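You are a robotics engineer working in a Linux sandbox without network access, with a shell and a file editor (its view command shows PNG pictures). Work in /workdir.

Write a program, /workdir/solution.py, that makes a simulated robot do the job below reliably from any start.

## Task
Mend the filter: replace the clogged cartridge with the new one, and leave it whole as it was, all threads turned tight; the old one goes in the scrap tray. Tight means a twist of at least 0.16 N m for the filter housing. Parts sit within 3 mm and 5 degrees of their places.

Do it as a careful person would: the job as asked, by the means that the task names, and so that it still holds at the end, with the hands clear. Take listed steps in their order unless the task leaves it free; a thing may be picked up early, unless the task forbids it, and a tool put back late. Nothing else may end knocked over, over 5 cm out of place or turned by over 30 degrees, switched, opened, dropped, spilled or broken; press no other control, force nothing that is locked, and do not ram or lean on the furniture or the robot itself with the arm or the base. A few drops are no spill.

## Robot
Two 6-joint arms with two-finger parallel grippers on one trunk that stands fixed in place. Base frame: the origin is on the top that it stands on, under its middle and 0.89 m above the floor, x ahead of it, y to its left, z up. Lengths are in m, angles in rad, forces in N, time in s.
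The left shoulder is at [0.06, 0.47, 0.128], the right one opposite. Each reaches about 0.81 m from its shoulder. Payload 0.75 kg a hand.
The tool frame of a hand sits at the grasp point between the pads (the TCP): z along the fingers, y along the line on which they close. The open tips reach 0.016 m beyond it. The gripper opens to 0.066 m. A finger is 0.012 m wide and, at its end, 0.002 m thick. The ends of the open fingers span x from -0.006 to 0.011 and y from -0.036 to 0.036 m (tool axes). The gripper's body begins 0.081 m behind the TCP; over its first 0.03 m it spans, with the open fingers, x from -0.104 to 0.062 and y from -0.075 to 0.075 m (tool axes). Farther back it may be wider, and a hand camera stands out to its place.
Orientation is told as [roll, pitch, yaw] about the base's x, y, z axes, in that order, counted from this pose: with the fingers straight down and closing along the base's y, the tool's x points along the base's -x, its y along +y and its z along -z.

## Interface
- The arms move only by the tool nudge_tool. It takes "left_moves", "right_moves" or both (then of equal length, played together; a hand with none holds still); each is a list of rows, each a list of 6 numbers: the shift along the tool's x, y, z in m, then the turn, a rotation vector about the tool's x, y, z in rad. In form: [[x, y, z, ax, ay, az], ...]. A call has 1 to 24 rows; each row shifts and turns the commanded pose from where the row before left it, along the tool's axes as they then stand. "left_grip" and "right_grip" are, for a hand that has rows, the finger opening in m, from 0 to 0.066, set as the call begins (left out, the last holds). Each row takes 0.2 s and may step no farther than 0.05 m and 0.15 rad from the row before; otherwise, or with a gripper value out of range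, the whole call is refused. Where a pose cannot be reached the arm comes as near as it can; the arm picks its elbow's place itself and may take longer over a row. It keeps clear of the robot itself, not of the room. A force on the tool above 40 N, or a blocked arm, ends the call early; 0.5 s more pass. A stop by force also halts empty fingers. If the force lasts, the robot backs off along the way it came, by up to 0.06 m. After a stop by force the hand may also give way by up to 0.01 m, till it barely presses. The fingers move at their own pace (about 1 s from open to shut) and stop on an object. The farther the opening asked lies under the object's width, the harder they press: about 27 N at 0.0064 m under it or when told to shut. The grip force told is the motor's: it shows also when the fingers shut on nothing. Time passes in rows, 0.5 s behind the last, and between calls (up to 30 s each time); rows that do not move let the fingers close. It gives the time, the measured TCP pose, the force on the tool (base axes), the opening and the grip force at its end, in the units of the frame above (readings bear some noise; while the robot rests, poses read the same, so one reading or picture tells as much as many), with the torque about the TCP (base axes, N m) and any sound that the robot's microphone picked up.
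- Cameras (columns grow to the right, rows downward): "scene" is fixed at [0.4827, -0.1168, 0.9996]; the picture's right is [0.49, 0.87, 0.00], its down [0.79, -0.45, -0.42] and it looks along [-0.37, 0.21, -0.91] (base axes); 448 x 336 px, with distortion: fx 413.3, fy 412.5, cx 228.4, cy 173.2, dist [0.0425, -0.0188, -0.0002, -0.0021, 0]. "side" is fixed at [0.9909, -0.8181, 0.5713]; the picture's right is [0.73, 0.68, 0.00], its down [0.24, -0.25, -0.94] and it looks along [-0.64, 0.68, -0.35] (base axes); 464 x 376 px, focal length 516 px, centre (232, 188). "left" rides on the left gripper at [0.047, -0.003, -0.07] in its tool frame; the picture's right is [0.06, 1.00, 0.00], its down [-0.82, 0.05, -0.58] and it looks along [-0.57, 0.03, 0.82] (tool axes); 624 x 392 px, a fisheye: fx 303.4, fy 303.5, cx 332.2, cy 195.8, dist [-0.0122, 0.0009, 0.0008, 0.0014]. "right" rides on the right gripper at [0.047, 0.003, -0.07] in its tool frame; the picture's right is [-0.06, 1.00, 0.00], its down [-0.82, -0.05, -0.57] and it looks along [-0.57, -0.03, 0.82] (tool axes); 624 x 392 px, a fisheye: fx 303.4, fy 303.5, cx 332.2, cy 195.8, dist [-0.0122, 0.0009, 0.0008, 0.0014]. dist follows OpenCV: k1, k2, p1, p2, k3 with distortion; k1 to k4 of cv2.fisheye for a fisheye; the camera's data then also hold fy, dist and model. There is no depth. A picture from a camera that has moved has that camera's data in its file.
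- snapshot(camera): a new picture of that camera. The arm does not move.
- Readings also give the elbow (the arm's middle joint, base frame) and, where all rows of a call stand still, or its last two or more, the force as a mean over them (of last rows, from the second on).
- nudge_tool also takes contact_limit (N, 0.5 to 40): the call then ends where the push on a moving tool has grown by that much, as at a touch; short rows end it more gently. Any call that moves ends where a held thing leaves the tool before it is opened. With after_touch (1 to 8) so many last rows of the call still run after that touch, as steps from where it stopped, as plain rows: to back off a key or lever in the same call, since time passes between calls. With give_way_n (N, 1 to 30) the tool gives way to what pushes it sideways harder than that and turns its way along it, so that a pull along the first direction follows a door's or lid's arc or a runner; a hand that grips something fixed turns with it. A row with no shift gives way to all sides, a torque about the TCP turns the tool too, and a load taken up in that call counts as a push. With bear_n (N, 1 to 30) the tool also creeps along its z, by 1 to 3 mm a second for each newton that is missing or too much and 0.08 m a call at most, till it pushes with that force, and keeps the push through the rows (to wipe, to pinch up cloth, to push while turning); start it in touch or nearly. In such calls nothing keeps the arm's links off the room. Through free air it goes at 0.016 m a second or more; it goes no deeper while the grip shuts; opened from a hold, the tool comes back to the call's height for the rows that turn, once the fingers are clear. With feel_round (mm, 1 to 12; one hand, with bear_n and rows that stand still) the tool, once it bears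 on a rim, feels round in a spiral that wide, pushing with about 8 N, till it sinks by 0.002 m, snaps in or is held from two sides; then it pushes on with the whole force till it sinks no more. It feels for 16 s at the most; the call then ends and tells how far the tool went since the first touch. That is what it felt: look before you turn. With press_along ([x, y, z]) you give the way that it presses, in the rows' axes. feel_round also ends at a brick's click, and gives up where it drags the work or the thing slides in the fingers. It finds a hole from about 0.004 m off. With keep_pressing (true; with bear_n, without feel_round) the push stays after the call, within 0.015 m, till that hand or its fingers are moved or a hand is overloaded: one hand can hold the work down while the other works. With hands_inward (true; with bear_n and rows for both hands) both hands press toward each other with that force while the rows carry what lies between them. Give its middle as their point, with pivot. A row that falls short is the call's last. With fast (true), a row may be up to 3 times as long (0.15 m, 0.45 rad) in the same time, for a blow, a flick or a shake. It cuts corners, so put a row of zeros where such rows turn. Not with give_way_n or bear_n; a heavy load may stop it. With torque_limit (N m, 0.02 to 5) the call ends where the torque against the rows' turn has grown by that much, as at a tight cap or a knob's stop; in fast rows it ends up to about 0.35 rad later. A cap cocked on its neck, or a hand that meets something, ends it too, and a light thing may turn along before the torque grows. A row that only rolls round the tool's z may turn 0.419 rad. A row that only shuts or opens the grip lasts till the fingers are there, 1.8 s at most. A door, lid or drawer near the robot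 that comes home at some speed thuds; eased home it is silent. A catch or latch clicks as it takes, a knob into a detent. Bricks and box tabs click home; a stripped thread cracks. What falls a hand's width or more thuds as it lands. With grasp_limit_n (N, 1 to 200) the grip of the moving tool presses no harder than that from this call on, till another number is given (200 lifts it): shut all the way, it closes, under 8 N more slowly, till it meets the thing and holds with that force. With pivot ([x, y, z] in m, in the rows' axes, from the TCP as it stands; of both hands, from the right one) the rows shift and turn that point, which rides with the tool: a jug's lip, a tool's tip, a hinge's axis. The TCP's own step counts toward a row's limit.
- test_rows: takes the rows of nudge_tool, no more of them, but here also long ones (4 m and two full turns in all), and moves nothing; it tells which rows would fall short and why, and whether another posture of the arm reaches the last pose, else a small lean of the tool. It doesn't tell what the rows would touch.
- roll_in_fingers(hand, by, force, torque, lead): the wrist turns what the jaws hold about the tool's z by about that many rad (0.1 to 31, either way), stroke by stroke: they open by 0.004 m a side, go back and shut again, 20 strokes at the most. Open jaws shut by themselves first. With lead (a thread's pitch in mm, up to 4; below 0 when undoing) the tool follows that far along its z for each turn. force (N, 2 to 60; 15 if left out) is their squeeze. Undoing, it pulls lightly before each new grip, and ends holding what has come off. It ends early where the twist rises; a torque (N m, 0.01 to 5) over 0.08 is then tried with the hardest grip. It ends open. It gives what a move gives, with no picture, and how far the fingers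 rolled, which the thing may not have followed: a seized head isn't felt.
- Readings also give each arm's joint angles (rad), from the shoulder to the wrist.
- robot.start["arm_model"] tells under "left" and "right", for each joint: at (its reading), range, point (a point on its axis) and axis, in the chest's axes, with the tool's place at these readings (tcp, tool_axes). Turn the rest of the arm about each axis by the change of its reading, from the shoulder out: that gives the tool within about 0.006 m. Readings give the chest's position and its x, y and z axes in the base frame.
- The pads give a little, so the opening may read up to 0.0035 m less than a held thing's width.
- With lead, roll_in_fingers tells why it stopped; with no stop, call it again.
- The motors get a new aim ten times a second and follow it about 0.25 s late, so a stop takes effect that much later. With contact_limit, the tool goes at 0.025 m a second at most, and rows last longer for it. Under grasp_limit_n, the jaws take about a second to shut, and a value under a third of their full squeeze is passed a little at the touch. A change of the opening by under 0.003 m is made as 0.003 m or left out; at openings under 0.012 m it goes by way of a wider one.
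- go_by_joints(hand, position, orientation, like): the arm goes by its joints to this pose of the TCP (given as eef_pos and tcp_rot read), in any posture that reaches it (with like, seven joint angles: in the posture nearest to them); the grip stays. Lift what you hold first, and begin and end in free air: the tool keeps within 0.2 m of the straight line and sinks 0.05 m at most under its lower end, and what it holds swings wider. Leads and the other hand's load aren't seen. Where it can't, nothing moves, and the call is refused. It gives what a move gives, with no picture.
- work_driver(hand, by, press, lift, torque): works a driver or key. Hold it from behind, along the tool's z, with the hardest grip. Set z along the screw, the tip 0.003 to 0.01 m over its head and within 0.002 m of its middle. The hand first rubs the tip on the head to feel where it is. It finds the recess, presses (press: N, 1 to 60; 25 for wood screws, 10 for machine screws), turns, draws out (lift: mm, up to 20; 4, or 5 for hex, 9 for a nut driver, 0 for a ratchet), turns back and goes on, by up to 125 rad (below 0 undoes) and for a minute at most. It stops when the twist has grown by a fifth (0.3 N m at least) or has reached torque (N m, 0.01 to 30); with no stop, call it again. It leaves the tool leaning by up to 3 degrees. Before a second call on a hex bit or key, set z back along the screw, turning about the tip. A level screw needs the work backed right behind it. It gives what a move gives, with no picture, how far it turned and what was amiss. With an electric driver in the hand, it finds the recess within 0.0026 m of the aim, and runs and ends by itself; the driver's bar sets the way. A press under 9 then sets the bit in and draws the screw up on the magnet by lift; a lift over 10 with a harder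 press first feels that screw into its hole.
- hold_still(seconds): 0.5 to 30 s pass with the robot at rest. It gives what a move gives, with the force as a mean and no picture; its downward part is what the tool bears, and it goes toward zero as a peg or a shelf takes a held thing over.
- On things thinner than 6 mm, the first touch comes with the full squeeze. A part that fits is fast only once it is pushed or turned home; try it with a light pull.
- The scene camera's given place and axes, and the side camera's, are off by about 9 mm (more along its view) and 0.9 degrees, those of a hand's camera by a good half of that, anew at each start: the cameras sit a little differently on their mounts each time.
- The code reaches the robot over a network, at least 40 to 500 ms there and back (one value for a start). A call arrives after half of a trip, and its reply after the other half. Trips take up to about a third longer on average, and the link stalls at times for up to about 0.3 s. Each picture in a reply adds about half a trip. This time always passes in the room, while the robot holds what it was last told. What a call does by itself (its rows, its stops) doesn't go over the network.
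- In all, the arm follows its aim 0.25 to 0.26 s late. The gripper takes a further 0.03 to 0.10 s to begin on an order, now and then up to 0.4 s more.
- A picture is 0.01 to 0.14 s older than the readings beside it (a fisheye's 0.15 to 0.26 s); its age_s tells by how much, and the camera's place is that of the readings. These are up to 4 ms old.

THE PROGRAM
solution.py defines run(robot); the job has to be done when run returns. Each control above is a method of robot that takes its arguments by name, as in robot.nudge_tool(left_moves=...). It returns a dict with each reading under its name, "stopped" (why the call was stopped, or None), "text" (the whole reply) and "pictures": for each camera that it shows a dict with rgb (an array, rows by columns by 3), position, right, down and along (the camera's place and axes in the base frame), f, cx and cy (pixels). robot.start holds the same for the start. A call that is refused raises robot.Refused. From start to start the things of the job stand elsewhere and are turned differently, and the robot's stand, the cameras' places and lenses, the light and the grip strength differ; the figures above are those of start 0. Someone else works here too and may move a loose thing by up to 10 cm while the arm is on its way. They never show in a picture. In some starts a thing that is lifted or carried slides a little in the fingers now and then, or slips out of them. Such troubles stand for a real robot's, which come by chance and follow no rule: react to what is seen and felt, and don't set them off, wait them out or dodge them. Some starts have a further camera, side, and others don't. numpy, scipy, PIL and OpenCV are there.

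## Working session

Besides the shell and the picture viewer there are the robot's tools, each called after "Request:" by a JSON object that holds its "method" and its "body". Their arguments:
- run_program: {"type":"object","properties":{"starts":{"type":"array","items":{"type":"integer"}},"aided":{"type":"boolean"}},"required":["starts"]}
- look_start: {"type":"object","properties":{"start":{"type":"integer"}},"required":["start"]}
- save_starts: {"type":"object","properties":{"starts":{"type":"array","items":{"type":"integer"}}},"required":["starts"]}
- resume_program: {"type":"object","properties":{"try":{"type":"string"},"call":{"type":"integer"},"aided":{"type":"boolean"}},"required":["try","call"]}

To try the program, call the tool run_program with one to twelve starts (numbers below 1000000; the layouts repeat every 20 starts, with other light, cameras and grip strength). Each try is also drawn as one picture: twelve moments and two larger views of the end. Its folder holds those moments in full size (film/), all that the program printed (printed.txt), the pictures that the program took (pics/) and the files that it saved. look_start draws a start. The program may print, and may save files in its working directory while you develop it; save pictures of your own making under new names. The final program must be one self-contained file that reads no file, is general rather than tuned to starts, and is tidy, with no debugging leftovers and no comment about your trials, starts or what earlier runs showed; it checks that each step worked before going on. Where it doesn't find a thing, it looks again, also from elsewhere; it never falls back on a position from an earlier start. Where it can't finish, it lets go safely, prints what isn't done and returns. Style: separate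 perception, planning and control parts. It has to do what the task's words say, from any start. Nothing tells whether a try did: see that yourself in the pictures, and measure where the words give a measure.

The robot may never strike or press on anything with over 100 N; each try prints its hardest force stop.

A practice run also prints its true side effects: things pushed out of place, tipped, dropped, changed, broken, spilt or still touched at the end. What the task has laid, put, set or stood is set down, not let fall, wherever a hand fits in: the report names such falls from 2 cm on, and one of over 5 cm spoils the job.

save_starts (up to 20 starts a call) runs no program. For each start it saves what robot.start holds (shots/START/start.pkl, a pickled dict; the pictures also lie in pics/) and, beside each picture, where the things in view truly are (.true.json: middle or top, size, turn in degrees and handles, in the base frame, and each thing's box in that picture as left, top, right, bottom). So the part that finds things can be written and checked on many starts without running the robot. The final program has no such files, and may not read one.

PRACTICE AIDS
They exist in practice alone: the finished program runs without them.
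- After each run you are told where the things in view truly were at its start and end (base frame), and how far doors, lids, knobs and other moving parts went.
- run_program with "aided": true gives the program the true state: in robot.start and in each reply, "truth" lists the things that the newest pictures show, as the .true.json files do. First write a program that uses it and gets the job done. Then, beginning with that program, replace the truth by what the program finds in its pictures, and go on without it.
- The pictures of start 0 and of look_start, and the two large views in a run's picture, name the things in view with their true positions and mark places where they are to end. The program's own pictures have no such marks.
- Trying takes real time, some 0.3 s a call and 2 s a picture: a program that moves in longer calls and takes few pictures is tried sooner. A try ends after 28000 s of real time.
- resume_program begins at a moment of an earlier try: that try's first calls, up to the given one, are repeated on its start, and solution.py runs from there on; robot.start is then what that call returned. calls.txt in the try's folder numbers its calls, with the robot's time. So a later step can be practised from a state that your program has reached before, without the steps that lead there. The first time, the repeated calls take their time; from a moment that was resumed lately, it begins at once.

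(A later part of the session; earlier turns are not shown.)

Request:
{"method": "run_program", "body": {"starts": [11,13,14,15,16,17,18,19,20,21,22,23], "aided": true}}

```text
start 11: the program ran to its end; ended at 535 s after 261 calls; force stops 0; side effects: none; picture: runs/020_start11/film.png
truly, at the start (base frame, m): water filter base middle [0.186, 0.033, 0.098], turned 81.0 degrees; new cartridge middle [0.125, 0.259, 0.057], turned 80.0 degrees; filter housing middle [0.179, -0.012, 0.093], turned 81.0 degrees; scrap top [0.097, -0.231, 0.004], turned 77.0 degrees; scrap tray middle [0.097, -0.231, 0.015], turned 77.0 degrees; blue saucer tray middle [0.088, 0.265, 0.006], turned 80.0 degrees
truly, at the end (base frame, m): water filter base middle [0.186, 0.033, 0.098], turned 81.0 degrees; new cartridge middle [0.179, 0.0, 0.081], turned 2.0 degrees; filter housing middle [0.181, 0.01, 0.099], turned -156.0 degrees; clogged cartridge middle [0.091, -0.237, 0.057], turned 91.0 degrees; scrap top [0.097, -0.231, 0.004], turned 77.0 degrees; blue saucer tray middle [0.088, 0.265, 0.006], turned 80.0 degrees; scrap tray middle [0.097, -0.231, 0.015], turned 77.0 degrees; water filter leaflet middle [-0.212, 0.027, 0.133], turned 95.0 degrees
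trouble at call 204 the housing is lost from view as the hand comes near
trouble at call 216 the housing is lost from view as the hand comes near
trouble at call 226 the housing is lost from view as the hand comes near
trouble at call 236 the housing is lost from view as the hand comes near
trouble at call 246 the housing is lost from view as the hand comes near
trouble at call 257 the housing is lost from view as the hand comes near
Stopped: the housing is lost from view as the hand comes near. Not done: put the housing back; turn the housing tight.
calls 261 pics 66 t 535.0

start 13: the program ran to its end; ended at 562 s after 326 calls; force stops 0; side effects: none; picture: runs/020_start13/film.png
truly, at the start (base frame, m): water filter base middle [0.158, -0.035, 0.098], turned -108.0 degrees; new cartridge middle [0.081, -0.28, 0.057], turned -74.0 degrees; filter housing middle [0.171, 0.009, 0.093], turned -108.0 degrees; scrap top [0.17, 0.238, 0.004], turned -53.0 degrees; water filter leaflet middle [0.431, 0.035, 0.133], turned -99.0 degrees; scrap tray middle [0.17, 0.238, 0.015], turned -53.0 degrees; blue saucer tray middle [0.117, -0.27, 0.006], turned -74.0 degrees
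truly, at the end (base frame, m): water filter base middle [0.158, -0.035, 0.098], turned -108.0 degrees; new cartridge middle [0.172, 0.009, 0.078], turned 0.0 degrees; filter housing middle [0.172, 0.009, 0.093], turned 18.0 degrees; clogged cartridge middle [0.19, 0.224, 0.057], turned -93.0 degrees; scrap top [0.17, 0.238, 0.004], turned -53.0 degrees; scrap tray middle [0.17, 0.238, 0.015], turned -53.0 degrees; blue saucer tray middle [0.117, -0.27, 0.006], turned -74.0 degrees
The filter has its new cartridge and is tight; the old one is in the scrap tray.
calls 326 pics 58 t 561.4

start 14: the program ran to its end; ended at 625 s after 353 calls; force stops 0; side effects: none; picture: runs/020_start14/film.png
truly, at the start (base frame, m): water filter base middle [0.191, -0.007, 0.098], turned -104.0 degrees; new cartridge middle [0.166, -0.229, 0.057], turned -105.0 degrees; filter housing middle [0.202, 0.037, 0.093], turned -104.0 degrees; scrap top [0.157, 0.274, 0.004], turned -96.0 degrees; scrap tray middle [0.157, 0.274, 0.015], turned -96.0 degrees; water filter leaflet middle [0.496, -0.144, 0.133], turned -71.0 degrees; blue saucer tray middle [0.203, -0.239, 0.006], turned -105.0 degrees
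truly, at the end (base frame, m): water filter base middle [0.191, -0.007, 0.098], turned -104.0 degrees; new cartridge middle [0.203, 0.038, 0.078], turned -32.0 degrees; filter housing middle [0.202, 0.038, 0.093], turned -104.0 degrees; clogged cartridge middle [0.15, 0.276, 0.057], turned -98.0 degrees; scrap top [0.157, 0.273, 0.004], turned -96.0 degrees; scrap tray middle [0.157, 0.273, 0.015], turned -96.0 degrees; blue saucer tray middle [0.203, -0.239, 0.006], turned -105.0 degrees; water filter leaflet middle [0.496, -0.144, 0.133], turned -71.0 degrees
The filter has its new cartridge and is tight; the old one is in the scrap tray.
calls 353 pics 62 t 624.5

start 15: the program ran to its end; ended at 638 s after 381 calls; force stops 0; side effects: none; picture: runs/020_start15/film.png
truly, at the start (base frame, m): water filter base middle [0.216, -0.019, 0.098], turned -86.0 degrees; new cartridge middle [0.111, -0.263, 0.057], turned -70.0 degrees; filter housing middle [0.212, 0.027, 0.093], turned -86.0 degrees; scrap top [0.173, 0.266, 0.004], turned -91.0 degrees; water filter leaflet middle [0.455, 0.072, 0.133], turned -74.0 degrees; scrap tray middle [0.173, 0.266, 0.015], turned -91.0 degrees; blue saucer tray middle [0.146, -0.25, 0.006], turned -70.0 degrees
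truly, at the end (base frame, m): water filter base middle [0.216, -0.019, 0.098], turned -86.0 degrees; new cartridge middle [0.212, 0.028, 0.078], turned 0.0 degrees; filter housing middle [0.212, 0.027, 0.093], turned 34.0 degrees; clogged cartridge middle [0.187, 0.271, 0.057], turned -72.0 degrees; scrap top [0.173, 0.265, 0.004], turned -91.0 degrees; scrap tray middle [0.173, 0.265, 0.015], turned -91.0 degrees; blue saucer tray middle [0.146, -0.25, 0.006], turned -70.0 degrees
trouble at call 219 the housing doesn't seat on the neck
The filter has its new cartridge and is tight; the old one is in the scrap tray.
calls 381 pics 68 t 637.5

start 16: the program ran to its end; ended at 585 s after 362 calls; force stops 0; side effects: none; picture: runs/020_start16/film.png
truly, at the start (base frame, m): water filter base middle [0.184, 0.012, 0.098], turned 82.0 degrees; new cartridge middle [0.16, 0.316, 0.057], turned 123.0 degrees; filter housing middle [0.178, -0.033, 0.093], turned 82.0 degrees; scrap top [0.168, -0.267, 0.004], turned 59.0 degrees; scrap tray middle [0.168, -0.267, 0.015], turned 59.0 degrees; blue saucer tray middle [0.128, 0.295, 0.006], turned 123.0 degrees
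truly, at the end (base frame, m): water filter base middle [0.184, 0.012, 0.098], turned 82.0 degrees; new cartridge middle [0.178, -0.034, 0.078], turned 46.0 degrees; filter housing middle [0.178, -0.033, 0.093], turned -154.0 degrees; clogged cartridge middle [0.175, -0.253, 0.057], turned 69.0 degrees; scrap top [0.168, -0.267, 0.004], turned 59.0 degrees; scrap tray middle [0.168, -0.267, 0.015], turned 59.0 degrees; blue saucer tray middle [0.129, 0.295, 0.006], turned 123.0 degrees
The filter has its new cartridge and is tight; the old one is in the scrap tray.
calls 362 pics 66 t 584.6

start 17: the program ran to its end; ended at 595 s after 364 calls; force stops 0; side effects: none; picture: runs/020_start17/film.png
truly, at the start (base frame, m): water filter base middle [0.149, -0.063, 0.098], turned -80.0 degrees; new cartridge middle [0.144, -0.287, 0.057], turned -109.0 degrees; filter housing middle [0.142, -0.018, 0.093], turned -80.0 degrees; scrap top [0.156, 0.191, 0.004], turned -77.0 degrees; water filter leaflet middle [0.445, -0.166, 0.133], turned -87.0 degrees; blue saucer tray middle [0.18, -0.299, 0.006], turned -109.0 degrees; scrap tray middle [0.156, 0.191, 0.015], turned -77.0 degrees
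truly, at the end (base frame, m): water filter base middle [0.149, -0.063, 0.098], turned -80.0 degrees; new cartridge middle [0.142, -0.018, 0.078], turned -28.0 degrees; filter housing middle [0.142, -0.017, 0.093], turned 45.0 degrees; clogged cartridge middle [0.172, 0.182, 0.057], turned -69.0 degrees; scrap top [0.156, 0.191, 0.004], turned -77.0 degrees; blue saucer tray middle [0.18, -0.299, 0.006], turned -109.0 degrees; water filter leaflet middle [0.445, -0.166, 0.133], turned -87.0 degrees; scrap tray middle [0.156, 0.191, 0.015], turned -77.0 degrees
trouble at call 184 the housing has slipped out of the fingers
The filter has its new cartridge and is tight; the old one is in the scrap tray.
calls 364 pics 66 t 594.8

start 18: the program ran to its end; ended at 624 s after 344 calls; force stops 0; side effects: none; picture: runs/020_start18/film.png
truly, at the start (base frame, m): water filter base middle [0.228, -0.016, 0.098], turned -52.0 degrees; new cartridge middle [0.159, -0.273, 0.057], turned -75.0 degrees; filter housing middle [0.199, 0.021, 0.093], turned -52.0 degrees; scrap top [0.113, 0.252, 0.004], turned -125.0 degrees; water filter leaflet middle [0.496, -0.001, 0.133], turned -90.0 degrees; blue saucer tray middle [0.195, -0.263, 0.006], turned -75.0 degrees; scrap tray middle [0.113, 0.252, 0.015], turned -125.0 degrees
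truly, at the end (base frame, m): water filter base middle [0.227, -0.016, 0.098], turned -52.0 degrees; new cartridge middle [0.198, 0.02, 0.078], turned -2.0 degrees; filter housing middle [0.198, 0.02, 0.093], turned 70.0 degrees; clogged cartridge middle [0.124, 0.266, 0.057], turned -52.0 degrees; scrap top [0.113, 0.252, 0.004], turned -125.0 degrees; blue saucer tray middle [0.195, -0.263, 0.006], turned -75.0 degrees; scrap tray middle [0.113, 0.252, 0.015], turned -125.0 degrees
The filter has its new cartridge and is tight; the old one is in the scrap tray.
calls 344 pics 60 t 623.6

start 19: the program ran to its end; ended at 515 s after 326 calls; force stops 0; side effects: none; picture: runs/020_start19/film.png
truly, at the start (base frame, m): water filter base middle [0.218, 0.016, 0.098], turned -93.0 degrees; new cartridge middle [0.116, -0.263, 0.057], turned -108.0 degrees; filter housing middle [0.221, 0.062, 0.093], turned -93.0 degrees; scrap top [0.072, 0.267, 0.004], turned -98.0 degrees; water filter leaflet middle [0.465, -0.047, 0.133], turned -94.0 degrees; scrap tray middle [0.072, 0.267, 0.015], turned -98.0 degrees; blue saucer tray middle [0.152, -0.275, 0.006], turned -108.0 degrees
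truly, at the end (base frame, m): water filter base middle [0.218, 0.016, 0.098], turned -93.0 degrees; new cartridge middle [0.221, 0.063, 0.078], turned -30.0 degrees; filter housing middle [0.221, 0.062, 0.093], turned 40.0 degrees; clogged cartridge middle [0.078, 0.255, 0.057], turned -112.0 degrees; scrap top [0.072, 0.267, 0.004], turned -98.0 degrees; blue saucer tray middle [0.152, -0.275, 0.006], turned -108.0 degrees; scrap tray middle [0.072, 0.267, 0.015], turned -98.0 degrees
The filter has its new cartridge and is tight; the old one is in the scrap tray.
calls 326 pics 61 t 515.2

start 20: the program ran to its end; ended at 576 s after 354 calls; force stops 0; side effects: none; picture: runs/020_start20/film.png
truly, at the start (base frame, m): water filter base middle [0.204, 0.009, 0.098], turned 99.0 degrees; new cartridge middle [0.124, 0.279, 0.057], turned 98.0 degrees; filter housing middle [0.212, -0.037, 0.093], turned 99.0 degrees; scrap top [0.075, -0.234, 0.004], turned 81.0 degrees; scrap tray middle [0.075, -0.234, 0.015], turned 81.0 degrees; blue saucer tray middle [0.086, 0.273, 0.006], turned 98.0 degrees
truly, at the end (base frame, m): water filter base middle [0.204, 0.009, 0.098], turned 99.0 degrees; new cartridge middle [0.211, -0.037, 0.078], turned 24.0 degrees; filter housing middle [0.212, -0.037, 0.093], turned -151.0 degrees; clogged cartridge middle [0.063, -0.233, 0.057], turned 121.0 degrees; scrap top [0.075, -0.234, 0.004], turned 81.0 degrees; blue saucer tray middle [0.086, 0.273, 0.006], turned 98.0 degrees; scrap tray middle [0.075, -0.234, 0.015], turned 81.0 degrees
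The filter has its new cartridge and is tight; the old one is in the scrap tray.
calls 354 pics 61 t 575.8

start 21: the program ran to its end; ended at 563 s after 287 calls; force stops 0; side effects: none; picture: runs/020_start21/film.png
truly, at the start (base frame, m): water filter base middle [0.148, -0.011, 0.098], turned -77.0 degrees; new cartridge middle [0.042, -0.251, 0.057], turned -97.0 degrees; filter housing middle [0.138, 0.034, 0.093], turned -77.0 degrees; scrap top [0.121, 0.268, 0.004], turned -68.0 degrees; water filter leaflet middle [0.368, -0.096, 0.133], turned -93.0 degrees; scrap tray middle [0.121, 0.268, 0.015], turned -68.0 degrees; blue saucer tray middle [0.079, -0.255, 0.006], turned -97.0 degrees
truly, at the end (base frame, m): water filter base middle [0.148, -0.011, 0.098], turned -77.0 degrees; new cartridge middle [0.132, 0.016, 0.081], turned -21.0 degrees; filter housing middle [0.129, 0.004, 0.099], turned 40.0 degrees; clogged cartridge middle [0.123, 0.273, 0.057], turned -70.0 degrees; scrap top [0.121, 0.268, 0.004], turned -68.0 degrees; water filter leaflet middle [0.368, -0.096, 0.133], turned -93.0 degrees; blue saucer tray middle [0.079, -0.255, 0.006], turned -97.0 degrees; scrap tray middle [0.121, 0.268, 0.015], turned -68.0 degrees
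trouble at call 224 the housing can't be found
trouble at call 237 the housing can't be found
trouble at call 251 the housing is lost from view as the hand comes near
trouble at call 261 the housing is lost from view as the hand comes near
trouble at call 273 the housing is lost from view as the hand comes near
trouble at call 283 the housing is lost from view as the hand comes near
Stopped: the housing is lost from view as the hand comes near. Not done: put the housing back; turn the housing tight.
calls 287 pics 70 t 562.6

start 22: the program ran to its end; ended at 578 s after 373 calls; force stops 0; side effects: none; picture: runs/020_start22/film.png
truly, at the start (base frame, m): water filter base middle [0.187, -0.016, 0.098], turned -121.0 degrees; new cartridge middle [0.154, -0.269, 0.057], turned -86.0 degrees; filter housing middle [0.211, 0.023, 0.093], turned -121.0 degrees; scrap top [0.196, 0.263, 0.004], turned -63.0 degrees; water filter leaflet middle [0.471, -0.076, 0.133], turned -79.0 degrees; scrap tray middle [0.196, 0.263, 0.015], turned -63.0 degrees; blue saucer tray middle [0.191, -0.266, 0.006], turned -86.0 degrees
truly, at the end (base frame, m): water filter base middle [0.187, -0.016, 0.098], turned -121.0 degrees; new cartridge middle [0.211, 0.023, 0.078], turned -13.0 degrees; filter housing middle [0.211, 0.024, 0.093], turned -10.0 degrees; clogged cartridge middle [0.193, 0.275, 0.057], turned -105.0 degrees; scrap top [0.196, 0.263, 0.004], turned -63.0 degrees; scrap tray middle [0.196, 0.263, 0.015], turned -63.0 degrees; blue saucer tray middle [0.191, -0.266, 0.006], turned -86.0 degrees
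The filter has its new cartridge and is tight; the old one is in the scrap tray.
calls 373 pics 72 t 578.0

start 23: the program ran to its end; ended at 636 s after 321 calls; force stops 0; side effects: none; picture: runs/020_start23/film.png
truly, at the start (base frame, m): water filter base middle [0.266, -0.044, 0.098], turned -78.0 degrees; new cartridge middle [0.08, -0.284, 0.057], turned -119.0 degrees; filter housing middle [0.257, 0.001, 0.093], turned -78.0 degrees; scrap top [0.081, 0.223, 0.004], turned -70.0 degrees; water filter leaflet middle [0.494, -0.125, 0.133], turned -95.0 degrees; scrap tray middle [0.081, 0.223, 0.015], turned -70.0 degrees; blue saucer tray middle [0.113, -0.303, 0.006], turned -119.0 degrees
truly, at the end (base frame, m): water filter base middle [0.266, -0.044, 0.098], turned -78.0 degrees; new cartridge middle [0.257, 0.002, 0.078], turned -53.0 degrees; filter housing middle [0.257, 0.002, 0.093], turned 47.0 degrees; clogged cartridge middle [0.072, 0.218, 0.057], turned -99.0 degrees; scrap top [0.081, 0.223, 0.004], turned -70.0 degrees; blue saucer tray middle [0.113, -0.303, 0.006], turned -119.0 degrees; water filter leaflet middle [0.494, -0.125, 0.133], turned -95.0 degrees; scrap tray middle [0.081, 0.223, 0.015], turned -70.0 degrees
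The filter has its new cartridge and is tight; the old one is in the scrap tray.
calls 321 pics 59 t 635.3
```

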